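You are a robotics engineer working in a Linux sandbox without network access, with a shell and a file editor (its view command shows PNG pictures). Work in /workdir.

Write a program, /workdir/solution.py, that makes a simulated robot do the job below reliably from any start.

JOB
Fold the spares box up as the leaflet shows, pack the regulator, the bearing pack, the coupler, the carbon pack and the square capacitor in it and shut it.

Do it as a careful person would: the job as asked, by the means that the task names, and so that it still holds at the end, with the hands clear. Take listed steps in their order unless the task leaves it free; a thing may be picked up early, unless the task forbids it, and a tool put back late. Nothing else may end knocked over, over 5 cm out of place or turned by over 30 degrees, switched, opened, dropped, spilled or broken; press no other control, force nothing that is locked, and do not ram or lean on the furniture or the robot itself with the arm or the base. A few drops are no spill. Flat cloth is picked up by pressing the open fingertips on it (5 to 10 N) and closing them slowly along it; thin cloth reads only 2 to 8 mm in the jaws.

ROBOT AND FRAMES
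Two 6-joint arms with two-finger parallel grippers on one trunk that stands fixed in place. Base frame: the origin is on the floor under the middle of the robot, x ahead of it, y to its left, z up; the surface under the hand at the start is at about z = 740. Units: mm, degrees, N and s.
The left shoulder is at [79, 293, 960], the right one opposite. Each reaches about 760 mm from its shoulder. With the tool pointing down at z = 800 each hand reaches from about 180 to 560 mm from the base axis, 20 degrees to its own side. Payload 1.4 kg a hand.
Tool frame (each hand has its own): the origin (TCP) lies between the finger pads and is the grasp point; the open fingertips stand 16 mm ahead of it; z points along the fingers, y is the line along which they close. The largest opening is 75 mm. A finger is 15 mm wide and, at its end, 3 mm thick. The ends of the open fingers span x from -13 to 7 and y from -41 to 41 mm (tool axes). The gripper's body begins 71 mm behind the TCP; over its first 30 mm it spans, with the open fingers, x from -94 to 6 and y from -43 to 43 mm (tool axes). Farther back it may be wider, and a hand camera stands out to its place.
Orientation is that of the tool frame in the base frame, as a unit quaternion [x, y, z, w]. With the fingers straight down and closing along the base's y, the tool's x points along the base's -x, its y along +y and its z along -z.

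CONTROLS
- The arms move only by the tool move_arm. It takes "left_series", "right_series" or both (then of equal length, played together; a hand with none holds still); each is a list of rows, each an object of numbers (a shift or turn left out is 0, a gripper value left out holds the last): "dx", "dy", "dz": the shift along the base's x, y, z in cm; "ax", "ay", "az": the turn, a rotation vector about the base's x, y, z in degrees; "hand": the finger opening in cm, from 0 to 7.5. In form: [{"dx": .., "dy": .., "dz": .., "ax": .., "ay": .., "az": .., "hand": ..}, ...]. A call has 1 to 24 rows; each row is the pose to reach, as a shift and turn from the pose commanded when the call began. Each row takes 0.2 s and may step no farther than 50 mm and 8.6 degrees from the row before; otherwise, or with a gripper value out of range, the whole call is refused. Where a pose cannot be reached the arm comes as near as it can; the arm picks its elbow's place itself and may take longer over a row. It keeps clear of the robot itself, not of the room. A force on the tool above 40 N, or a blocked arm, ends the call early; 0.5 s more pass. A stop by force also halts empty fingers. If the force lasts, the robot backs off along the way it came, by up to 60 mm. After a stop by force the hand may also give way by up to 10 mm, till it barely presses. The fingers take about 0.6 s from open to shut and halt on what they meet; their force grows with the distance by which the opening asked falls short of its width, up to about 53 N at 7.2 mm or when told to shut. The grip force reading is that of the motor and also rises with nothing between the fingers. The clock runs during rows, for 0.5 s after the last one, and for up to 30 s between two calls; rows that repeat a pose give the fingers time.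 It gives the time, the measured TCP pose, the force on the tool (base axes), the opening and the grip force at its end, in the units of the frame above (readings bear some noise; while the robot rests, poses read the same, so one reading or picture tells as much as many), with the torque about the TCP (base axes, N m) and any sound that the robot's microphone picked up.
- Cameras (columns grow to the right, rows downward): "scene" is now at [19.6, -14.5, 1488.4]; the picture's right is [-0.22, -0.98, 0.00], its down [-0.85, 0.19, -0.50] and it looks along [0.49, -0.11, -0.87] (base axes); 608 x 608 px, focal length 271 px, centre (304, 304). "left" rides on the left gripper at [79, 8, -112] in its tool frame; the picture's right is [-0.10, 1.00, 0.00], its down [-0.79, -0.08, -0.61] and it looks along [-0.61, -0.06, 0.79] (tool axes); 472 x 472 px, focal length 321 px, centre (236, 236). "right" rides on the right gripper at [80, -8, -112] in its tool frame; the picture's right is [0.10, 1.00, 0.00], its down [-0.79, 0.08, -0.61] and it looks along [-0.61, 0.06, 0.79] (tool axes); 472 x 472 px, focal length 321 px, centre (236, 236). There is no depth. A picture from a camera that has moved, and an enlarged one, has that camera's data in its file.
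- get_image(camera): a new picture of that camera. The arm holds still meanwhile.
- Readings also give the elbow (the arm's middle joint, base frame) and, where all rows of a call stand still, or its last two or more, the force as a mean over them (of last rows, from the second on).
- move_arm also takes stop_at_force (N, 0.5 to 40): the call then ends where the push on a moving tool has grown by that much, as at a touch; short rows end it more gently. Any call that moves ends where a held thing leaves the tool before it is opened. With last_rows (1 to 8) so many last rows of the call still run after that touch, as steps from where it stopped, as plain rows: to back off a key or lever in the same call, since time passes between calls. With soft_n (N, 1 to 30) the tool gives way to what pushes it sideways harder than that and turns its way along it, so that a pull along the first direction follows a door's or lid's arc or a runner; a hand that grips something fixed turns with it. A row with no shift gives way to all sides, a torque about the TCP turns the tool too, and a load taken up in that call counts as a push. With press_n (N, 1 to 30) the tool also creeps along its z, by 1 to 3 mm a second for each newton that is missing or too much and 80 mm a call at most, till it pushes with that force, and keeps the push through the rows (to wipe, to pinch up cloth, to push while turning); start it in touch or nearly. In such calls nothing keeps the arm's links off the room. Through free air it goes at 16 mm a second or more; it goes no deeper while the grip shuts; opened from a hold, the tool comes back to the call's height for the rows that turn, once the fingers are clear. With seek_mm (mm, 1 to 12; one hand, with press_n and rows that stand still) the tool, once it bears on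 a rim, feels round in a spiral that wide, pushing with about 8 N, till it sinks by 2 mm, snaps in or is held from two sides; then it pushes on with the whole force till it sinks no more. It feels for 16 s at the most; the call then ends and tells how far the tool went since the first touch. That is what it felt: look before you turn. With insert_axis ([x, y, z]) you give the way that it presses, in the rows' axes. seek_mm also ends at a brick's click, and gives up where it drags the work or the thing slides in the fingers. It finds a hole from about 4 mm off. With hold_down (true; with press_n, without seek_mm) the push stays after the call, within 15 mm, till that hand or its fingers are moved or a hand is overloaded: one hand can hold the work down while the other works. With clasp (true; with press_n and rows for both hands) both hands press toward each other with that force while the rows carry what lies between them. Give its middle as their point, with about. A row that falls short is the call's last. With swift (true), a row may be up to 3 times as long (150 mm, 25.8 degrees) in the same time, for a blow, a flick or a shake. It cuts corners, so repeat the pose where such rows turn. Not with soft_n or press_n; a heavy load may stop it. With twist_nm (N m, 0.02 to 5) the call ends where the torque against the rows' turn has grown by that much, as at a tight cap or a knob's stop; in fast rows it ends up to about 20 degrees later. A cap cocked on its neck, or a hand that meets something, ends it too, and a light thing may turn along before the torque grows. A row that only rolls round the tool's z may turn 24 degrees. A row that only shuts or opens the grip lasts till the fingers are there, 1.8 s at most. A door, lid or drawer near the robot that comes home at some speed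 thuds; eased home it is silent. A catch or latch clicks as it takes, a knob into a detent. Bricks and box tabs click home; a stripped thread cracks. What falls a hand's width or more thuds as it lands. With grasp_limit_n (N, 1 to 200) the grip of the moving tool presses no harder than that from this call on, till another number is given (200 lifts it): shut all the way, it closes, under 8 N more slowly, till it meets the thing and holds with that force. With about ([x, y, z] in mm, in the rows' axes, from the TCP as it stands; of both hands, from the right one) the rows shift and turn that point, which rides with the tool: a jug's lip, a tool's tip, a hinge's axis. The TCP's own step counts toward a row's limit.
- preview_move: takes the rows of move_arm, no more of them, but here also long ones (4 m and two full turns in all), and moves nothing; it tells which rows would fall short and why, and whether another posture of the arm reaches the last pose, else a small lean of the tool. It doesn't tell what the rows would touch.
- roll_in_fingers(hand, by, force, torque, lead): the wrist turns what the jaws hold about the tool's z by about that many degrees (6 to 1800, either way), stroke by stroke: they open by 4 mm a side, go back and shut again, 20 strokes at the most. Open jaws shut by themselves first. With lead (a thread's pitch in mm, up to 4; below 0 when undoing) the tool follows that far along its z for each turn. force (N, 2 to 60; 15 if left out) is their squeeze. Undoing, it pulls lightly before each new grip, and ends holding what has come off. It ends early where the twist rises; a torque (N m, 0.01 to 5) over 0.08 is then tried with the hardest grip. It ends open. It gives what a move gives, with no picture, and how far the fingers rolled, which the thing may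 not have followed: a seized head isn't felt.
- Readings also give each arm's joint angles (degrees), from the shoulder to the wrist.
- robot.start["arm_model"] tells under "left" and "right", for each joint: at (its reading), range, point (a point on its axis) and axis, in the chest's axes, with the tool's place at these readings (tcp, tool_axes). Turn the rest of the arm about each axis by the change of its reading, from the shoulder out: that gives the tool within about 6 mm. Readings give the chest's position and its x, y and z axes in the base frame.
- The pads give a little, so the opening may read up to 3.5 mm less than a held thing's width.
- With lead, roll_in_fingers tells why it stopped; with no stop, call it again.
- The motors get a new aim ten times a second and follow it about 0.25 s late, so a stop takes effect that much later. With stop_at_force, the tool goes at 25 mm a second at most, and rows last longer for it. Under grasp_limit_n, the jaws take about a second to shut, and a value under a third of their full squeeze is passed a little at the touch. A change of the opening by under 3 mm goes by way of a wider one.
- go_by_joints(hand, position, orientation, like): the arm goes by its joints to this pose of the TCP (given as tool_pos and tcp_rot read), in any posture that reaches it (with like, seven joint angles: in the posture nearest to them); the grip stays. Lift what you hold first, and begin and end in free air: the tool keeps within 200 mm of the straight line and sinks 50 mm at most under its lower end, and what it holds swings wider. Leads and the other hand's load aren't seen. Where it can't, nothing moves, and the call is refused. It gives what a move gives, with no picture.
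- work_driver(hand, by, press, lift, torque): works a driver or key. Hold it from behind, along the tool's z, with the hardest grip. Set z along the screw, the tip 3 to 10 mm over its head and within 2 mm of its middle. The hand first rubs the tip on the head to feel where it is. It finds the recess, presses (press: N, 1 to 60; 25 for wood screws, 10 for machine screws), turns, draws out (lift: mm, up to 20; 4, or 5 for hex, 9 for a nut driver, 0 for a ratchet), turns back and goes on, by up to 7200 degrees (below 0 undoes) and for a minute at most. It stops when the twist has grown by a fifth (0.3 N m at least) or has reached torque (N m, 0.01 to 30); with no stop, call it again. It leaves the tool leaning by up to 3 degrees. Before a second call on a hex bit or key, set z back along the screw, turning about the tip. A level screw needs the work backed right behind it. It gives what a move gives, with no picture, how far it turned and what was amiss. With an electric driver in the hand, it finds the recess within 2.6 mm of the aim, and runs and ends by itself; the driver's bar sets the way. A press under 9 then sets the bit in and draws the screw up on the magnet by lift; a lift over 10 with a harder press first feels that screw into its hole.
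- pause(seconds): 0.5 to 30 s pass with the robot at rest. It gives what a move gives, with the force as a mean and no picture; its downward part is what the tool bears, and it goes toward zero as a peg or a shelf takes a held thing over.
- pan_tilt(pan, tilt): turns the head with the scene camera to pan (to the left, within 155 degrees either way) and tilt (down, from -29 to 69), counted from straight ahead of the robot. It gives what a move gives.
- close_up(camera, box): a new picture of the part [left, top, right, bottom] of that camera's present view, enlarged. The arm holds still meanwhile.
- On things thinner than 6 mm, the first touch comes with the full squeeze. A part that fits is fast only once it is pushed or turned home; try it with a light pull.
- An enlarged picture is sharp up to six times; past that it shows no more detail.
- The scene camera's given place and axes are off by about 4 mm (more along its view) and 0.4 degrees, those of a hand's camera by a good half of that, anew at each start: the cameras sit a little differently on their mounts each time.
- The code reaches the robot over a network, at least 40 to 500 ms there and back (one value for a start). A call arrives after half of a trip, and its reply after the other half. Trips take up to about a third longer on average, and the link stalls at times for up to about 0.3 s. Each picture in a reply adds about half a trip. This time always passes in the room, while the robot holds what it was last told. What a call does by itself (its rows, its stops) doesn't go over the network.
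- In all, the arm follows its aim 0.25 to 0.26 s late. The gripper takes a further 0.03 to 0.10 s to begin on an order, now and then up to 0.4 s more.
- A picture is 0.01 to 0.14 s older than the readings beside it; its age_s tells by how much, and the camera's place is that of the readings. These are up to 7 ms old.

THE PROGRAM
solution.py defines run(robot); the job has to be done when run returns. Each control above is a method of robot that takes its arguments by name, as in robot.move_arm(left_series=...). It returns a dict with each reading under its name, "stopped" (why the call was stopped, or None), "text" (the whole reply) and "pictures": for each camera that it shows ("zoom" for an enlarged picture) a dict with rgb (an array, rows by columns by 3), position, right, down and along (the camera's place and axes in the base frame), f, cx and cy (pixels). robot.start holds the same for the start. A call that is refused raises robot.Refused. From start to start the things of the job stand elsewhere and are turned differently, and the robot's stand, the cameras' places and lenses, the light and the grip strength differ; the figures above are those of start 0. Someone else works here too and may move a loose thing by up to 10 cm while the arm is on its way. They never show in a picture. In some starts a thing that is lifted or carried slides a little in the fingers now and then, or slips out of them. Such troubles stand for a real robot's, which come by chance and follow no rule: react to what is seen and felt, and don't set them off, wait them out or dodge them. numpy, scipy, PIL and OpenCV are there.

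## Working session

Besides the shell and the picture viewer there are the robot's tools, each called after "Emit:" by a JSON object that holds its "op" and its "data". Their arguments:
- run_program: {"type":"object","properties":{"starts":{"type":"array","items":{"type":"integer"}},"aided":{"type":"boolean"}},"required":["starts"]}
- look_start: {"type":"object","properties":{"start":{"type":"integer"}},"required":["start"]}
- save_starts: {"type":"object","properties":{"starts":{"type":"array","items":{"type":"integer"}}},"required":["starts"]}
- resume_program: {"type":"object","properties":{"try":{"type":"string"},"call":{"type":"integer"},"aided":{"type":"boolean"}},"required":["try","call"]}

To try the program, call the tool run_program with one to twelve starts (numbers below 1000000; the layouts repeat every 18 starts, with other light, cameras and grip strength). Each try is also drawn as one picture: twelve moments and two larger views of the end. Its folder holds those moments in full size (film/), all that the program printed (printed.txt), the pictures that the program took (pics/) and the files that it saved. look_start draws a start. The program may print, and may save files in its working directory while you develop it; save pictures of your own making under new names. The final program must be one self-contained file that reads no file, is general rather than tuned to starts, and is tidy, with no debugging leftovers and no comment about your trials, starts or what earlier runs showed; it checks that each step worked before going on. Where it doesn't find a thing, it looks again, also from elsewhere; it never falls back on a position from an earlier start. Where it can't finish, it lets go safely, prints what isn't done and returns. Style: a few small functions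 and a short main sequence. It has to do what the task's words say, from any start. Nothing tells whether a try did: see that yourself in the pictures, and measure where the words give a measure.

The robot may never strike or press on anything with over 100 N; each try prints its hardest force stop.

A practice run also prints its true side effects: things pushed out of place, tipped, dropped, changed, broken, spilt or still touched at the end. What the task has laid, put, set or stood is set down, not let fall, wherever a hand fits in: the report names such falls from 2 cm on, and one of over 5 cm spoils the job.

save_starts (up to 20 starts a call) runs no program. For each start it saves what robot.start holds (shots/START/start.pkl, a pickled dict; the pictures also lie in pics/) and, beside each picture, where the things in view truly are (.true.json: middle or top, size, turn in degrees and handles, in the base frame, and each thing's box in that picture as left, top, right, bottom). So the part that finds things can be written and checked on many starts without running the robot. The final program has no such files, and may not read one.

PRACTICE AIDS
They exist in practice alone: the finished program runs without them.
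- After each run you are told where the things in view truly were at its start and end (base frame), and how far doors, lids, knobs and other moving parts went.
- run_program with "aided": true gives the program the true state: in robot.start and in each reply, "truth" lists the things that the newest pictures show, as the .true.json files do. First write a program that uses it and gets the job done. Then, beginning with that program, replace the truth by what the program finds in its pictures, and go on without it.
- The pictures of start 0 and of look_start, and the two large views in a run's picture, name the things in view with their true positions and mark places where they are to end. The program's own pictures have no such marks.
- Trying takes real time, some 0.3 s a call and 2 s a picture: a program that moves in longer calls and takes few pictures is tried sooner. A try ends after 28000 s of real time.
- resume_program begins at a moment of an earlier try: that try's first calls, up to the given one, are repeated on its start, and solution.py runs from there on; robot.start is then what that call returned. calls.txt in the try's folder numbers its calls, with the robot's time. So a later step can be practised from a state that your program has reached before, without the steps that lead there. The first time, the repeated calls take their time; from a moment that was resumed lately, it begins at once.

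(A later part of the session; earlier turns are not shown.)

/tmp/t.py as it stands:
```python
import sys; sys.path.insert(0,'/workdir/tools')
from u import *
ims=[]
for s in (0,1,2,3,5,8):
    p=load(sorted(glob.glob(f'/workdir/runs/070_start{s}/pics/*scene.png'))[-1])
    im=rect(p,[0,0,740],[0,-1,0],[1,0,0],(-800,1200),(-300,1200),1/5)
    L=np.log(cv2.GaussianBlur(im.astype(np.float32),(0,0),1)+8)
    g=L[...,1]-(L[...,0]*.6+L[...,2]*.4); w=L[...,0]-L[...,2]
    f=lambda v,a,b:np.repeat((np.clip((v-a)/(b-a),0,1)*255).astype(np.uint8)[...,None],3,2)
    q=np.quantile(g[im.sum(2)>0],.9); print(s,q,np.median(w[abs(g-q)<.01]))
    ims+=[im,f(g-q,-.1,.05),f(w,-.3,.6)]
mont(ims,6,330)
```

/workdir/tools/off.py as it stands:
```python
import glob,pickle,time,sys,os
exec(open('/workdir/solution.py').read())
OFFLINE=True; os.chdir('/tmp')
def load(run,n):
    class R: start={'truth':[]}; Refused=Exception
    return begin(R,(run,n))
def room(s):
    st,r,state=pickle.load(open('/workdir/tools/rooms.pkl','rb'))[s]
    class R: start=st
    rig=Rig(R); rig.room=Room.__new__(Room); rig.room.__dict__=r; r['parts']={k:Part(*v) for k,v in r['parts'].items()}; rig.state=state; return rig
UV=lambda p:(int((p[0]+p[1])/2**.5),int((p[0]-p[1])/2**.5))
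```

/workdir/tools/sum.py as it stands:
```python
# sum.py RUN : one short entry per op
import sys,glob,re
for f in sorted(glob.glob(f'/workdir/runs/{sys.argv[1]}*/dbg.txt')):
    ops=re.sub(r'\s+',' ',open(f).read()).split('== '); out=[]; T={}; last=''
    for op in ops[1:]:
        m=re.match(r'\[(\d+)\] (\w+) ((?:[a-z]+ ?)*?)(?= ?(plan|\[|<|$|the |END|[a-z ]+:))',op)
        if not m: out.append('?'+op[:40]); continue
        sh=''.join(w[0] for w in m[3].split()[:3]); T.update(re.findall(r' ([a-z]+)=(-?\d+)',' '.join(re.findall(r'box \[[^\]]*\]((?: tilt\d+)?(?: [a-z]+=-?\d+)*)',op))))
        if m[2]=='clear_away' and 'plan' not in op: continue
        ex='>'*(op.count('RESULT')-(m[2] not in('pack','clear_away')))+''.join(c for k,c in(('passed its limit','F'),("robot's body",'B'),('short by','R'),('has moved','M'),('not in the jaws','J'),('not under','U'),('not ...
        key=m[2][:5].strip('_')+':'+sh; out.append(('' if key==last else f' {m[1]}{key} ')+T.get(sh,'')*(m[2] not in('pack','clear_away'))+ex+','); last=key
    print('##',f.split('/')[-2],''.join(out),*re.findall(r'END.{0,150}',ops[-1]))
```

Emit:
{"op": "run_program", "data": {"starts": [0,3], "aided": true}}

```text
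start 0: the program ran to its end; ended at 722 s after 332 calls; force stops 0; side effects: none; picture: runs/081_start0/film.png
truly, at the start (base frame, mm): spares box middle [326.0, -203.0, 741.0], turned 116.0 degrees; regulator middle [687.0, -154.0, 756.0], turned 138.0 degrees; spares box inside top [325.0, -204.0, 743.0], turned 116.0 degrees; bearing pack middle [620.0, 15.0, 749.0], turned 155.0 degrees; coupler middle [550.0, 172.0, 750.0], turned -149.0 degrees; carbon pack middle [649.0, 89.0, 750.0], turned 154.0 degrees; square capacitor middle [391.0, 28.0, 757.0], turned -9.0 degrees; spares box front wall middle [421.0, -156.0, 741.0], turned to -0.0 degrees (shut 90.0, open 0.0); spares box left side middle [378.0, -306.0, 741.0], turned to 0.0 degrees (shut 90.0, open 0.0); spares box wall top middle [445.0, -143.0, 741.0], turned to -0.0 degrees (shut 90.0, open 0.0); spares box left front ear middle [474.0, -258.0, 741.0], turned to -0.0 degrees (shut 90.0, open 0.0); spares box back wall middle [231.0, -250.0, 741.0], turned to -0.0 degrees (shut 90.0, open 0.0); spares box inner wall middle [469.0, -131.0, 741.0], turned to 0.0 degrees (shut 90.0, open 0.0); spares box right side middle [275.0, -99.0, 741.0], turned to 0.0 degrees (shut 90.0, open 0.0); spares box left back ear middle [283.0, -353.0, 741.0], turned to 0.0 degrees (shut 90.0, open 0.0); spares box right front ear middle [371.0, -52.0, 741.0], turned to -0.0 degrees (shut 90.0, open 0.0)
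truly, at the end (base frame, mm): spares box middle [311.0, -204.0, 742.0], turned 135.0 degrees; regulator middle [687.0, -154.0, 756.0], turned 138.0 degrees; spares box inside top [310.0, -205.0, 743.0], turned 135.0 degrees; bearing pack middle [620.0, 15.0, 749.0], turned 155.0 degrees; coupler middle [550.0, 172.0, 750.0], turned -149.0 degrees; carbon pack middle [649.0, 89.0, 750.0], turned 154.0 degrees; square capacitor middle [473.0, 136.0, 757.0], turned -4.0 degrees; spares box left lid wing middle [239.0, -427.0, 742.0], turned to 0.1 degrees (shut 90.0, open 0.0); spares box left back ear middle [315.0, -356.0, 757.0], turned to -1.5 degrees (shut 90.0, open 0.0); yellow pole coil middle [137.0, -580.0, 755.0], turned -140.0 degrees; spares box lid middle [166.0, -351.0, 741.0], turned to 0.0 degrees (shut 90.0, open 0.0); red pole coil middle [199.0, -643.0, 755.0], turned -144.0 degrees; spares box back wall middle [237.0, -279.0, 742.0], turned to -0.0 degrees (shut 90.0, open 0.0); blue pole coil middle [81.0, -635.0, 755.0], turned -129.0 degrees; spares box right back ear middle [170.0, -212.0, 765.0], turned to 0.3 degrees (shut 90.0, open 0.0); spares box left side middle [389.0, -281.0, 757.0], turned to 41.3 degrees (shut 90.0, open 0.0)
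truly, parts that move: spares box front wall turns from 90 (shut) to 0 (open) degrees: -0 at the start, -0.1 to 0.9 on the way, -0 at the end; spares box left side turns from 90 (shut) to 0 (open) degrees: 0 at the start, 0 to 138.7 on the way, 41.3 at the end; spares box wall top turns from 90 (shut) to 0 (open) degrees: -0 at the start, -0 to 0.6 on the way, 0.5 at the end; spares box left front ear turns from 90 (shut) to 0 (open) degrees: -0 at the start, -8.7 to 158.5 on the way, 89 at the end; spares box back wall turns from 90 (shut) to 0 (open) degrees: -0 at the start, -0.2 to 0.2 on the way, -0 at the end; spares box inner wall turns from 90 (shut) to 0 (open) degrees: 0 at the start, -0.1 to 0 on the way, -0.1 at the end; spares box right side turns from 90 (shut) to 0 (open) degrees: 0 at the start, 0 to 139.1 on the way, 82.1 at the end; spares box left back ear turns from 90 (shut) to 0 (open) degrees: 0 at the start, -8.7 to 0.1 on the way, -1.5 at the end
END Trouble('the left back ear does not stay folded') [('run', 1905), ('fold_ears', 1786), ('fold', 1733)] cpu 59

start 3: the program ran to its end; ended at 1513 s after 681 calls; force stops 2, the hardest at 40 N; side effects: none; picture: runs/081_start3/film.png
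truly, at the start (base frame, mm): spares box middle [325.0, -72.0, 741.0], turned 146.0 degrees; regulator middle [578.0, -85.0, 756.0], turned 69.0 degrees; spares box inside top [324.0, -74.0, 743.0], turned 146.0 degrees; bearing pack middle [466.0, 173.0, 749.0], turned 76.0 degrees; coupler middle [389.0, 74.0, 753.0], turned 165.0 degrees; carbon pack middle [714.0, -14.0, 750.0], turned -122.0 degrees; square capacitor middle [571.0, 58.0, 757.0], turned -144.0 degrees; spares box right front ear middle [290.0, 82.0, 741.0], turned to -0.0 degrees (shut 90.0, open 0.0); spares box back wall middle [265.0, -159.0, 741.0], turned to -0.0 degrees (shut 90.0, open 0.0); spares box inner wall middle [415.0, 60.0, 741.0], turned to 0.0 degrees (shut 90.0, open 0.0); spares box wall top middle [400.0, 38.0, 741.0], turned to 0.0 degrees (shut 90.0, open 0.0); spares box front wall middle [384.0, 15.0, 741.0], turned to -0.0 degrees (shut 90.0, open 0.0); spares box left back ear middle [360.0, -224.0, 741.0], turned to 0.0 degrees (shut 90.0, open 0.0); spares box right side middle [229.0, -7.0, 741.0], turned to 0.0 degrees (shut 90.0, open 0.0); spares box left side middle [420.0, -138.0, 741.0], turned to -0.0 degrees (shut 90.0, open 0.0); spares box lid middle [208.0, -242.0, 741.0], turned to 0.0 degrees (shut 90.0, open 0.0)
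truly, at the end (base frame, mm): spares box middle [294.0, -1.0, 741.0], turned 162.0 degrees; regulator middle [611.0, -159.0, 756.0], turned 84.0 degrees; spares box inside top [293.0, -3.0, 743.0], turned 162.0 degrees; bearing pack middle [466.0, 173.0, 749.0], turned 76.0 degrees; coupler middle [513.0, 124.0, 750.0], turned 96.0 degrees; carbon pack middle [714.0, -14.0, 750.0], turned -122.0 degrees; square capacitor middle [580.0, 63.0, 757.0], turned -147.0 degrees; spares box inner wall middle [335.0, 123.0, 790.0], turned to 8.2 degrees (shut 90.0, open 0.0); leaflet middle [446.0, -421.0, 873.0], turned -137.0 degrees; yellow pole coil middle [101.0, -545.0, 755.0], turned -140.0 degrees; spares box wall top middle [333.0, 119.0, 763.0], turned to 51.1 degrees (shut 90.0, open 0.0); spares box right front ear middle [256.0, 93.0, 769.0], turned to 91.4 degrees (shut 90.0, open 0.0); red pole coil middle [164.0, -607.0, 755.0], turned -144.0 degrees; spares box front wall middle [326.0, 98.0, 751.0], turned to 22.6 degrees (shut 90.0, open 0.0); spares box lid flap middle [200.0, -289.0, 742.0], turned to 0.1 degrees (shut 90.0, open 0.0); blue pole coil middle [46.0, -600.0, 755.0], turned -129.0 degrees
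truly, parts that move: spares box right front ear turns from 90 (shut) to 0 (open) degrees: -0 at the start, -16.1 to 166.1 on the way, 91.4 at the end; spares box back wall turns from 90 (shut) to 0 (open) degrees: -0 at the start, -1.5 to 0.5 on the way, 0 at the end; spares box inner wall turns from 90 (shut) to 0 (open) degrees: 0 at the start, -0.1 to 21.6 on the way, 8.2 at the end; spares box wall top turns from 90 (shut) to 0 (open) degrees: 0 at the start, -0.1 to 91.2 on the way, 51.1 at the end; spares box front wall turns from 90 (shut) to 0 (open) degrees: -0 at the start, -0.1 to 69.6 on the way, 22.6 at the end; spares box left back ear turns from 90 (shut) to 0 (open) degrees: 0 at the start, -4.5 to 157 on the way, 86 at the end; spares box right side turns from 90 (shut) to 0 (open) degrees: 0 at the start, 0 to 141.8 on the way, 83.2 at the end; spares box left side turns from 90 (shut) to 0 (open) degrees: -0 at the start, -0 to 136.7 on the way, 69.6 at the end
END Trouble('the front wall does not stay folded') [('run', 1905), ('fold_front', 1800), ('fold', 1733)] cpu 190
```

```bash
cd /workdir; python3 tools/sum.py 081; cat tools/d.sh; cut -c1-330 runs/081_start0/dbg.txt | head -70
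```

```text
## 081_start0  42clear:sc , 54raise:ls 19,38,64,82, 140raise:rs 16,34,63,82, 224push:rfe 84, 238push:lfe 90, 253push:lbe -2,-2,-2,-2>,-2, END Trouble('the left back ear does not stay folded') [('run', 1905), ('fold_ears', 1786), ('fold', 1733)] 
## 081_start3  40clear:c , 52clear:r , 66raise:ls 17F,25,25F,54,81, 179raise:rs 15>,36,62,81,84, 310push:rfe 93, 326push:lbe 64,89, 354push:lfe 86, 371push:rbe 63>~,97, 411bow:fw 11>>>, 450snap:wt 1, 450raise:fw 11>>~,22~,22~,22~,22~,23~, END Trouble('the front wall does not stay folded') [('run', 1905), ('fold_front', 1800), ('fold', 1733)] 
# d.sh RUN [pattern] [width]
for d in /workdir/runs/$1*; do echo "#### $(basename $d)"; cat $d/dbg.txt | tr '\n' ' ' | sed 's/==/\n/g; s/  */ /g; s/ ;//g' | grep -v "clear_away [a-z ]*$" | grep -E "${2:-.}" | cut -c1-${3:-420}; done
squ 0.72 [2 5 1]; car 0.81 [5 6 2]; cou 0.70 [  5   7 -31]; bea 0.82 [ 5  7 -1]; reg 0.60 [6 6 0]; [ 0.1  0.8  0.4 -0.4  0.9  3.3] [ 3.7  2.9 -0.1  0.1 -0.9  0. ] [-1.9  0.8  2.8] ; [-0.1  0.5  0.3 -0.6 -0.6  0.3] [ 1.1 -0.1  0.1  0.  -0.9 -0. ] [-0.2  1.   1.1] ; 
== [42] clear_away square capacitor   plan l20 le=12 sp=30 tu=90 tw=0 ti=0 sh=0 | l20 le=12 sp=8 ti=0 tu=150 go=0
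hand squ 0.77 [2 3 1]; hand squ 0.76 [2 3 1]; w37 ; w37 ; w37 ; hand squ 0.80 [4 4 0]; 
== [54] clear_away regulator 
== [54] clear_away bearing pack 
== [54] clear_away carbon pack 
== [54] clear_away coupler 
== [54] clear_away square capacitor 
== [54] clear_away regulator 
== [54] clear_away bearing pack 
== [54] clear_away carbon pack 
== [54] clear_away coupler 
== [54] raise_side left side   plan r20 al=0 fl=180 sk=0
57/4 ; 57/9 ; 56/16 ; 56/25 ; 55/34 ; 52/41 ; 45/44 ; [78] RESULT  box [326, -202, 117] ls=19

== [78] raise_side left side   plan r20 pe=152 al=0 fl=180 sk=0
75/19 ; 74/19 ; 67/20 ; 62/21 ; 58/26 ; 58/32 ; 57/40 ; 55/46 ; 54/52 ; 50/58 ; 49/64 ; 46/70 ; [99] RESULT  box [324, -199, 117] ls=38

== [99] raise_side left side   plan r20 pe=152 al=0 fl=180 sk=0
74/38 ; 74/38 ; 64/44 ; 57/47 ; 57/51 ; 54/60 ; 50/68 ; 47/76 ; 43/85 ; 39/92 ; 34/101 ; 29/110 ; [120] RESULT  box [322, -196, 117] ls=64

== [120] raise_side left side   plan r19 pe=152 al=-25 fl=180 sk=0
75/64 ; 74/72 ; 68/80 ; 66/83 ; 62/90 ; 57/99 ; 51/108 ; 46/115 ; 38/125 ; 34/131 ; 28/137 ; 23/139 ; [140] RESULT  box [321, -196, 118] ls=82

== [140] raise_side right side   plan r16 al=50 fl=0 sk=6
56/2 ; 55/8 ; 55/15 ; 54/23 ; 53/32 ; 51/40 ; 44/16 ; [164] RESULT  box [322, -197, 117] rs=16

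== [164] raise_side right side   plan r18 pe=152 al=50 fl=0 sk=0
74/16 ; 74/16 ; 68/16 ; 64/17 ; 64/23 ; 63/30 ; 62/36 ; 61/43 ; 59/50 ; 57/57 ; 49/56 ; 48/62 ; [184] RESULT  box [324, -204, 116] rs=34

== [184] raise_side right side   plan r19 pe=152 al=50 fl=0 sk=0
75/34 ; 75/34 ; 64/43 ; 57/51 ; 56/55 ; 53/64 ; 53/68 ; 49/78 ; 45/87 ; 45/91 ; 41/100 ; 37/108 ; [204] RESULT  box [324, -203, 116] rs=63

== [204] raise_side right side   plan r19 pe=152 al=50 fl=0 sk=0
75/63 ; 74/68 ; 66/78 ; 65/79 ; 61/88 ; 56/96 ; 50/106 ; 46/113 ; 38/124 ; 31/134 ; 27/138 ; 22/139 ; [224] RESULT  box [324, -204, 116] rs=82

== [224] push_ear right front ear   plan l14 pe=155 fi=-80 la=0 le=24 sw=0 | r3 x=0 y=55 ro=-80 le=0 sw=0
[231] ear w0 g41 F[14  3  2] at[ 58 -44   6] dp[ 5  0 -7] box [324, -204, 116] rfe=151 rs=74
[238] RESULT  box [324, -204, 116] rfe=84

== [238] push_ear left front ear   plan r14 pe=155 fi=30 la=-55 le=24 sw=0 | l7 x=50 y=-110 ro=80 le=15 sw=-20
[246] ear w0 g36 F[0 7 4] at[-72 -40   6] dp[-1  6 -7] box [323, -204, 116] lfe=158 ls=75
[253] RESULT  box [323, -204, 116] lfe=90 ls=67

== [253] push_ear left back ear   plan r7 pe=155 fi=0 la=140 le=-14 sw=0 | l7 x=50 y=-110 ro=80 le=15 sw=-20
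[260] ear w0 g36 F[-3 -7 -2] at[-38  36  13] dp[ -2 -11   0] box [322, -203, 115] lbe=-2 ls=41
[267] RESULT  box [322, -203, 115] 

== [267] push_ear left back ear   plan r3 pe=155 fi=0 la=140 le=-14 sw=0 | l5 x=50 y=-110 ro=80 le=15 sw=-20
[274] ear w0 g36 F[-4 -5 -3] at[-42  44  13] dp[ 0 -9 -1] box [322, -203, 115] 
[281] RESULT  box [322, -203, 115] 

== [281] push_ear left back ear   plan r4 pe=155 fi=-30 la=140 le=-28 sw=0 | l6 x=50 y=-110 ro=80 le=15 sw=-20
[288] ear w0 g35 F[-2 -5 -3] at[-35  55  10] dp[-5 -8 -3] box [322, -203, 115] 
[295] RESULT  box [322, -203, 115] 

== [295] push_ear left back ear [304] RESULT  box [311, -204, 135] rfe=73 rs=82
  plan r17 pe=155 fi=-30 la=140 le=0 sw=0 | l14 x=50 y=-110 ro=80 le=0 sw=0
[311] ear w0 g41 F[-6 -5 -2] at[-84  35  14] dp[-3 -8  1] box [311, -204, 135] 
[318] RESULT  box [311, -204, 135] 

== [318] push_ear left back ear   plan r17 pe=155 fi=-30 la=110 le=0 sw=0 | l10 x=50 y=-110 ro=80 le=15 sw=0
[325] ear w0 g40 F[-4 -6 -2] at[-85  32  15] dp[-4 -8  1] box [311, -204, 135] 
[332] RESULT  box [311, -204, 135] 
END Trouble('the left back ear does not stay folded') [('run', 1905), ('fold_ears', 1786), ('fold', 1733)]
```

```bash
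cd /workdir && cat tools/t.py tools/w.py tools/l.py; sed -n '255,262p' runs/081_start0/calls.txt | cut -c1-100; python3 tools/t.py 081_start0 255 262 r ls lbe; sh tools/d.sh 081_start3 . 900 | tail -n +4 | cut -c1-700
```

```text
# t.py RUN n0 n1 hand panel : tool pose in the panel's crease frame
exec(open('/workdir/tools/off.py').read())
a=sys.argv[1:]; run=glob.glob(f'/workdir/runs/{a[0]}*')[0]; h=a[3]; name=[n for n in NAMES if short(n)==a[4]][0]; T={}
for l in open(run+'/log.jsonl'):
    d=json.loads(l); F={t['name']:t for t in d.get('truth',[])}; T.update(F)
    if int(a[1])<=d['n']<=int(a[2]) and h+'_tool_pos' in d:
        s=np.array(d['state']); b=T['spares box']; s[:3]=*b['centre'][:2],b['yaw']
        arm=Arm(h,d); tip,R=true_pose(s,h,arm.q); gt,gR=true_pose(s,h,np.array(d["arms"][h]["goal"]))
        par,out,cr,_=PANELS[name]; S,t=panel_frames(lying(s))[par]; B=S@np.c_[out,np.cross(out,Z),Z]; o=t+S@middle_of(name)
        y=R[:,1]*np.sign(R[:,1]@B[:,0]); P=lambda p:np.round((p-o)@B,1)[[0,2]]
        le=lambda R:np.degrees(np.arctan2(-R[:,2]@B[:,0],-R[2,2])); sk=lambda R:np.degrees(np.arcsin(R[:,2]@B[:,1]))
        print(d['n'],f"out{P(tip+y*arm.opening/2)} in{P(tip-y*arm.opening/2)} lean{le(R):.1f}/{le(gR):.1f} sk{sk(R):.0f}/{sk(gR):.0f} w{arm.opening:.0f} g{arm.grip:.0f} F{np.round(-arm.force@B).astype(int)} M{np.array(d[h+'_moment'])@B[:,1]:.1f} dp{np.round((tip-gt)@B).astype(int)} a={F.get('spares box '+name,{}).get('now')} par={F.get('spares box '+par,{}).get('now')} {b.get('tilt','')}")
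# w.py RUN n0 n1 [cols size] : montage of recorded views
import sys,glob,pickle,cv2,numpy as np
def views(run):
    f=open(glob.glob(f'/workdir/runs/{run}*')[0]+'/views.pkl','rb')
    try:
        while 1: yield pickle.load(f)
    except EOFError: pass
def montage(ims,cols,size,labels=()):
    ims=[cv2.resize(i,(size,size),interpolation=cv2.INTER_AREA) for i in ims]
    for i,l in zip(ims,labels): cv2.putText(i,l,(3,13),0,.45,(255,0,0),1)
    ims+=[ims[0]*0]*(-len(ims)%cols); cv2.imwrite('/workdir/view/a.png',np.vstack([np.hstack(ims[i:i+cols]) for i in range(0,len(ims),cols)])[...,::-1])
if __name__=='__main__':
    a=sys.argv[1:]; V=[v for v in views(a[0]) if int(a[1])<=v['n']<=int(a[2])]
    montage([cv2.imdecode(v['pic']['rgb'],1) for v in V],int(a[3]),int(a[4]),[f"{v['n']} {v['camera']} {v['tag']}" for v in V])
import sys,json,glob,numpy as np
a=sys.argv[1:]; run=glob.glob(f'/workdir/runs/{a[0]}*')[0]
for l in open(run+'/log.jsonl'):
    d=json.loads(l)
    if int(a[1])<=d['n']<=int(a[2]):
        print(d['n'],d['call'],d.get('clock'),*[[int(v) for v in d[h+k]] for h in a[3:] for k in('_tool_pos','_ft_force') if h+k in d],' '.join(''.join(w[0] for w in t['name'][11:].split())+f"={t['now']:.1f}" for t in sorted(d.get('truth',[]),key=lambda t:t['name']) if abs(t.get('now',0))>1.5))
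255 501.1 s move_arm
256 502.3 s move_arm
257 506.9 s move_arm
258 507.0 s get_image
259 512.6 s move_arm
260 516.6 s move_arm
261 518.4 s move_arm
262 520.8 s move_arm
 [52] clear_away regulator plan r19 le=30 sp=30 tu=270 tw=8 ti=0 sh=0 | r20 le=30 sp=8 ti=0 tu=210 go=4 hand reg 0.56 [ 2 2 -1]; hand reg 0.23 [-20 6 11]; hand reg 0.52 [ 4 2 -1]; hand reg 0.41 [20 -4 -1]; hand reg 0.18 [-32 10 15]; w43 w43 w43 hand reg 0.59 [5 2 0]; hand reg 0.16 [-30 -3 26]; 
 [66] raise_side left side plan r20 al=0 fl=180 sk=0 64/3 64/9 63/16 62/25 61/35 57/44 51/48 left side: the right arm was stopped: stopped in row 1 (right hand): the force on the tool passed its limit at 40 N (the readings are from after the stop); the commanded pose is now the measured one [91] RESULT box [319, -68, 146] ls=17 
 [91] raise_side left side plan r20 pe=152 al=0 fl=180 sk=0 74/17 74/17 67/17 64/18 64/23 63/29 61/36 59/44 57/50 51/52 47/25 43/25 [113] RESULT box [312, -64, 147] ls=25 
 [113] raise_side left side plan r20 pe=152 al=0 fl=180 sk=0 74/25 74/25 64/27 58/28 57/33 60/25 59/31 57/38 55/43 53/49 left side: the right arm was stopped: stopped in row 3 (right hand): the force on the tool passed its limit at 40 N (the readings are from after the stop); the commanded pose is now the measured one [132] RESULT box [305, -59, 148] 
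 [132] raise_side left side plan r19 pe=152 al=-25 fl=180 sk=0 75/24 75/24 67/24 66/24 64/31 63/38 61/46 58/54 50/67 48/73 44/83 40/93 [156] RESULT box [304, -59, 148] ls=54 
 [156] raise_side left side plan r19 pe=152 al=-25 fl=180 sk=0 75/54 75/54 63/68 62/70 59/79 54/89 48/99 41/110 34/119 31/123 24/134 20/137 [179] RESULT box [299, -55, 149] ls=81 
 [179] raise_side right side [188] RESULT box [340, -98, 136] plan r8 al=50 fl=0 sk=6 56/2 56/7 55/14 55/23 51/31 44/36 44/42 [218] RESULT box [340, -97, 136] rs=15 
 [218] raise_side right side plan r16 pe=152 al=50 fl=0 sk=6 75/15 75/15 67/15 64/16 60/20 57/27 57/33 54/40 53/47 50/52 49/58 48/65 [241] RESULT box [340, -98, 135] rs=36 
 [241] raise_side right side plan r19 pe=152 al=50 fl=0 sk=0 75/36 74/36 61/45 58/49 58/53 54/63 53/69 49/77 46/86 46/90 40/100 38/106 [265] RESULT box [339, -99, 136] rs=62 
 [265] raise_side right side plan r19 pe=152 al=50 fl=0 sk=0 74/62 74/62 66/73 64/75 60/83 56/91 52/100 43/110 37/120 31/128 27/134 21/137 [288] RESULT box [339, -100, 136] rs=81 
 [288] raise_side right side plan r19 pe=152 al=25 fl=0 sk=0 75/81 74/86 67/94 67/95 62/103 57/110 52/117 46/123 42/130 37/136 32/140 27/142 [310] RESULT box [339, -100, 136] rbe=-3 rfe=-3 rs=84 
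 [310] push_ear right front ear plan l16 pe=155 fi=-80 la=0 le=0 sw=-22 | r15 x=-50 y=55 ro=80 le=0 sw=20 [318] ear w0 g46 F[14 2 4] at[ 75 -39 7] dp[ 7 2 -6] box [339, -100, 136] rfe=166 rs=81 [326] RESULT box [339, -100, 136] rfe=93 
 [326] push_ear left back ear plan r12 pe=155 fi=-30 la=140 le=0 sw=-22 | l14 x=50 y=-110 ro=80 le=0 sw=-20 [333] ear w0 g42 F[ -3 -13 -8] at[-69 86 19] dp[-13 41 6] box [337, -85, 132] lbe=112 ls=92 [340] RESULT box [338, -87, 132] lbe=64 ls=81 
 [340] push_ear left back ear plan r15 pe=155 fi=0 la=140 le=0 sw=0 | l15 x=50 y=-110 ro=0 le=0 sw=0 [347] ear w0 g43 F[-3 -6 -3] at[-53 28 12] dp[-12 -14 0] box [338, -87, 132] lbe=157 ls=69 [354] RESULT box [338, -87, 132] lbe=89 
 [354] push_ear left front ear plan r14 pe=155 fi=30 la=0 le=12 sw=22 | l10 x=50 y=-110 ro=80 le=30 sw=-20 [363] ear w0 g42 F[0 8 0] at[-64 -56 5] dp[ -6 -10 -8] box [336, -88, 131] lfe=152 ls=73 [371] RESULT box [336, -86, 131] lfe=86 
 [371] push_ear right back ear <379 k0.9 lfe86>116 lbe89>74> [379] RESULT box [425, -88, 124] ls=81 plan r-3 pe=155 fi=-30 la=-140 le=0 sw=0 | l-2 x=50 y=-110 ro=0 le=30 sw=-20 <385 k0.8 rfe92>105 lfe86>116 lbe89>74> [387] ear w0 g42 F[ 3 -15 -4] at[53 77 12] dp[12 35 -1] box [435, -85, 126] rbe=108 rs=85 [395] RESULT box [436, -86, 126] rbe=63 
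 [395] push_ear right back ear plan r7 pe=155 fi=-80 la=-140 le=12 sw=0 | l12 x=50 y=-110 ro=0 le=15 sw=0 [403] ear w0 g41 F[ 3 -8 -3] at[69 21 18] dp[ 20 -16 5] box [436, -86, 126] rbe=170 rs=70 [411] RESULT box [436, -86, 126] rbe=97 
 [411] bow front wall [419] RESULT box [382, -57, 144] rs=84 [429] RESULT box [341, -34, 156] [439] RESULT box [321, -2, 175] ls=80 plan l-1 al=-25 fl=0 sk=0 [444] tipped w2 g60 F[ 2 1 -9] at[-81 -76 44] dp[ 9 -12 -15] box [316, 44, 178] tilt10 bw=-2 fw=11 iw=1 ls=86 rfe=92 rs=84 wt=1 [450] RESULT box [334, -12, 174] bw=0 ls=81 
 [450] snap wall top 
 [450] raise_wall front wall plan l13 al=-10 fl=0 sk=0 | r9 x=0 y=15 ro=0 le=42 sw=20 [477] guide w75 g0 F[8 6 6] at[ 12 -65 55] dp[ 2 -3 -8] box [334, -13, 174] fw=70 [485] RESULT box [334, -13, 174] fw=34 [495] RESULT box [322, -53, 155] fw=33 plan l10 pe=125 al=-12 fl=0 sk=-13 61/4 57/14 52/25 42/30 42/32 38/39 LEFT TOOL 37/47 32/56 32/62 28/70 24/78 21/89 <516 k0.9 wt52>61 iw9>0> [516] RESULT box [314, -59, 155] fw=11 iw=9 lfe=86 wt=52 
 [516] raise_wall front wall plan l20 al=-10 fl=0 sk=0 | r6 x=-50 y=15 ro=-80 le=15 sw=0 <521 k0.8 wt52>62 iw9>0 ls74>82> [542] guide w75 g1 F[-1 6 7] at[ 11 -67 49] dp[ 1 -5 -13] box [314, -61, 156] fw=57 ls=73 <549 k0.9 wt52>61 iw8>0> [549] RESULT box [313, -52, 156] fw=22 
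 [549] raise_wall front wall plan l20 al=-10 fl=0 sk=0 | r8 x=-50 y=15 ro=-80 le=15 sw=0 <554 k1.0 wt52>61 iw8>0> [575] guide w75 g1 F[6 6 6] at[ 11 -68 49] dp[ 1 -7 -14] box [312, -52, 157] fw=54 <582 k0.9 wt52>60 iw8>0> [582] RESULT box [308, -42, 158] fw=22 lbe=88 
 [582] raise_wall front wall plan l20 al=-10 fl=0 sk=0 | r6 x=-50 y=15 ro=-80 le=15 sw=0 <587 k1.0 wt52>60 iw8>0> [608] guide w75 g1 F[0 7 7] at[ 11 -69 50] dp[ 1 -7 -13] box [308, -42, 158] fw=53 <615 k0.9 wt51>60 iw8>0> [615] RESULT box [304, -33, 159] fw=22 rbe=96 
 [615] raise_wall front wall plan l20 al=-10 fl=0 sk=0 | r4 x=-50 y=-10 ro=-80 le=30 sw=0 <621 k0.8 wt51>60 iw8>0> [640] guide w75 g2 F[7 6 5] at[ 12 -70 48] dp[ 2 -8 -15] box [302, -30, 160] fw=49 ls=70 <648 k0.8 wt51>59 iw8>0> [648] RESULT box [299, -16, 160] fw=22 wt=51 
 [648] raise_wall front wall plan l20 al=-10 fl=0 sk=0 | r4 x=-50 y=-10 ro=-80 le=30 sw=0 <654 k0.8 wt51>59 iw8>0> [673] guide w75 g1 F[7 7 6] at[ 10 -68 51] dp[ 0 -6 -12] box [297, -15, 161] fw=55 lbe=86 <681 k0.8 wt51>58 iw8>0> [681] RESULT box [294, -1, 162] fw=23 END Trouble('the front wall does not stay folded') [('run', 1905), ('fold_front', 1800), ('fold', 1733)] 
```

```bash
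cd /workdir && python3 tools/t.py 081_start3 458 478 left fw | awk 'NR%2==1'; echo; python3 tools/t.py 081_start3 521 544 left fw; python3 tools/l.py 081_start0 257 260 right; python3 tools/l.py 081_start3 441 446 left
```

```text
458 out[111.8   9. ] in[61.7 64.8] lean48.1/48.0 sk1/-0 w75 g0 F[-1  3  2] M0.2 dp[-1  7  1] a=11.1 par=None 0
460 out[87.5  3.9] in[37.4 59.7] lean48.1/48.0 sk-1/-0 w75 g0 F[-4 -8  4] M0.1 dp[ 0 -2 -2] a=11.1 par=None 0
462 out[87.3  3.6] in[37.2 59.3] lean48.0/48.0 sk-1/-0 w75 g0 F[-1 -6  6] M-0.0 dp[ 0 -3 -3] a=11.1 par=None 0
464 out[63.6  8.7] in[13.1 64.1] lean47.7/48.0 sk0/-0 w75 g0 F[-4 -6  6] M0.1 dp[ 4  0 -6] a=18.9 par=None 0
466 out[32.3 14.6] in[-18.2  70. ] lean47.6/48.0 sk-1/-0 w75 g0 F[-4 -9  6] M-0.1 dp[ 3 -1 -7] a=30.9 par=None 0
468 out[30.9 16.6] in[-19.5  72.1] lean47.7/48.0 sk-1/-0 w75 g0 F[-2  3  7] M-0.0 dp[ 2  0 -5] a=33.4 par=None 0
470 out[22.8 20.3] in[-27.7  75.7] lean47.7/48.0 sk-0/-0 w75 g0 F[-6 -8  6] M0.1 dp[ 3 -1 -7] a=41.6 par=None 0
472 out[21.7 21.7] in[-29.3  76.6] lean47.1/48.0 sk-0/-0 w75 g0 F[-8 -3  5] M0.1 dp[  8   0 -10] a=43.6 par=None 0
474 out[17.2 23. ] in[-33.8  78. ] lean47.2/48.0 sk-0/-0 w75 g0 F[-7 -5  7] M0.2 dp[ 4 -1 -8] a=50.3 par=None 0
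476 out[ 8.3 26.4] in[-42.5  81.6] lean47.3/48.0 sk-1/-0 w75 g0 F[-6 -3  6] M0.4 dp[ 2 -2 -7] a=68.3 par=None 0
478 out[91.7 95.8] in[ 41.5 151.5] lean47.9/48.0 sk-0/-0 w75 g0 F[2 1 5] M0.1 dp[ 1  2 -4] a=34.1 par=None 0

522 out[76.1  2.6] in[26.5 58.4] lean48.4/48.0 sk-0/0 w75 g0 F[-2 -1 -3] M0.0 dp[-3 -1 -5] a=10.6 par=None 0
523 out[78.2  3.5] in[28.5 59.3] lean48.3/48.0 sk0/0 w75 g0 F[-2 -4  2] M0.1 dp[-1  0 -4] a=10.6 par=None 0
524 out[78.4  4.1] in[28.7 59.9] lean48.4/48.0 sk-0/0 w75 g0 F[-1 -8  3] M-0.0 dp[-1 -3 -4] a=10.6 par=None 0
525 out[54.6 -0.3] in[ 4.1 54.7] lean47.4/48.0 sk0/0 w75 g0 F[-6 -9  2] M0.3 dp[ 6  1 -6] a=10.6 par=None 0
526 out[46.5  1.7] in[-2.7 57.8] lean48.7/48.0 sk0/0 w75 g0 F[-3 -5  2] M0.2 dp[-2 -1 -3] a=10.6 par=None 0
527 out[47.2  2.4] in[-2.  58.6] lean48.8/48.0 sk-0/0 w75 g0 F[2 1 3] M-0.1 dp[-1 -3 -2] a=10.6 par=None 0
528 out[41.1  3.9] in[-8.2 60. ] lean48.7/48.0 sk0/0 w75 g0 F[ -4 -10   5] M-0.1 dp[ 1 -1 -9] a=12.2 par=None 0
529 out[41.8  3.7] in[-7.8 59.5] lean48.3/48.0 sk-0/0 w75 g0 F[-1 -4  5] M-0.1 dp[ 2 -4 -9] a=12.2 par=None 0
530 out[43.   4.9] in[-6.9 60.4] lean48.0/48.0 sk-0/0 w75 g0 F[1 1 5] M-0.1 dp[ 3 -2 -8] a=12.2 par=None 0
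531 out[39.5  8.4] in[-11.5  63.3] lean47.1/48.0 sk0/0 w75 g1 F[ -4 -10   5] M-0.1 dp[  9   0 -13] a=19.0 par=None 0
532 out[36.4  9.3] in[-14.4  64.4] lean47.3/48.0 sk0/0 w75 g1 F[-3 -5  4] M0.1 dp[  6  -1 -12] a=21.3 par=None 0
533 out[34.2  9.9] in[-16.4  65.2] lean47.5/48.0 sk-0/0 w75 g0 F[-3  1  6] M0.2 dp[  4  -2 -11] a=23.8 par=None 0
534 out[28.2 15.4] in[-22.4  70.7] lean47.5/48.0 sk-0/0 w75 g1 F[ -5 -10   5] M0.2 dp[  6   0 -11] a=34.1 par=None 0
535 out[26.8 16.1] in[-23.8  71.5] lean47.6/48.0 sk-0/0 w75 g1 F[ -4 -10   6] M0.2 dp[  4  -2 -11] a=34.9 par=None 0
536 out[26.6 16.5] in[-24.   71.8] lean47.5/48.0 sk-0/0 w75 g0 F[-3 -5  5] M0.2 dp[  4  -2 -10] a=35.4 par=None 0
537 out[22.2 21. ] in[-28.5  76.3] lean47.5/48.0 sk-0/0 w75 g1 F[ -7 -11   4] M0.0 dp[  7  -2 -10] a=42.8 par=None 0
538 out[21.6 21.4] in[-28.9  76.7] lean47.6/48.0 sk-0/0 w75 g1 F[-5 -1  6] M0.2 dp[  7  -2 -10] a=43.0 par=None 0
539 out[19.1 22. ] in[-31.5  77.4] lean47.6/48.0 sk-0/0 w75 g1 F[-5  0  7] M0.2 dp[ 4 -2 -9] a=46.8 par=None 0
540 out[13. 22.] in[-37.6  77.5] lean47.7/48.0 sk-1/-1 w75 g1 F[ -8 -10   4] M0.2 dp[  5  -1 -11] a=56.7 par=None 0
541 out[11.2 19.9] in[-39.2  75.5] lean47.8/48.0 sk-1/-1 w75 g1 F[-8 -9  5] M0.3 dp[  4  -1 -13] a=56.6 par=None 0
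542 out[10.8 20.7] in[-39.7  76.2] lean47.8/48.0 sk-1/-1 w75 g1 F[-6  1  7] M0.1 dp[  3  -2 -12] a=56.8 par=None 0
543 out[88.2 87.5] in[ 39.1 143.9] lean49.0/48.0 sk-1/-1 w75 g0 F[1 0 5] M-0.1 dp[ -4  -1 -12] a=23.1 par=None 0
544 out[80.  88.9] in[ 30.9 145.2] lean48.9/48.0 sk-2/-1 w75 g0 F[1 1 5] M-0.0 dp[ -4  -2 -11] a=22.1 par=None 0
257 move_arm 506.9 [268, -353, 825] [0, -1, 3] lfe=89.5 ls=66.8 rfe=84.2 rs=74.1
258 get_image None lfe=89.5 ls=66.8 rfe=84.2 rs=74.1
259 move_arm 512.6 [273, -260, 767] [-5, -1, 2] ls=41.3 rfe=84.2 rs=74.1
260 move_arm 516.6 [308, -254, 766] [-7, 0, 2] lfe=89.5 ls=41.3 rfe=84.2 rs=74.1
441 get_image None lbe=88.7 lfe=86.1 ls=80.1 rbe=96.5 rfe=92.2
442 move_arm 1071.2 [413, -1, 777] [10, -8, 0] lbe=88.7 lfe=86.1 ls=89.6 rfe=92.0 rs=83.8
443 move_arm 1076.8 [414, 70, 800] [2, 0, 8] fw=11.2 lbe=88.6 lfe=85.7 ls=86.4 rfe=91.7 rs=83.6
444 move_arm 1080.5 [414, 70, 801] [1, 1, 8] fw=11.2 lbe=88.6 lfe=85.7 ls=86.4 rfe=91.7 rs=83.6
445 move_arm 1084.8 [417, -1, 833] [-1, 0, -4] fw=11.1 lbe=88.6 lfe=85.7 ls=81.1 rfe=91.7 rs=83.6
446 move_arm 1090.0 [270, 298, 1127] [1, -3, 5] rfe=91.7
```

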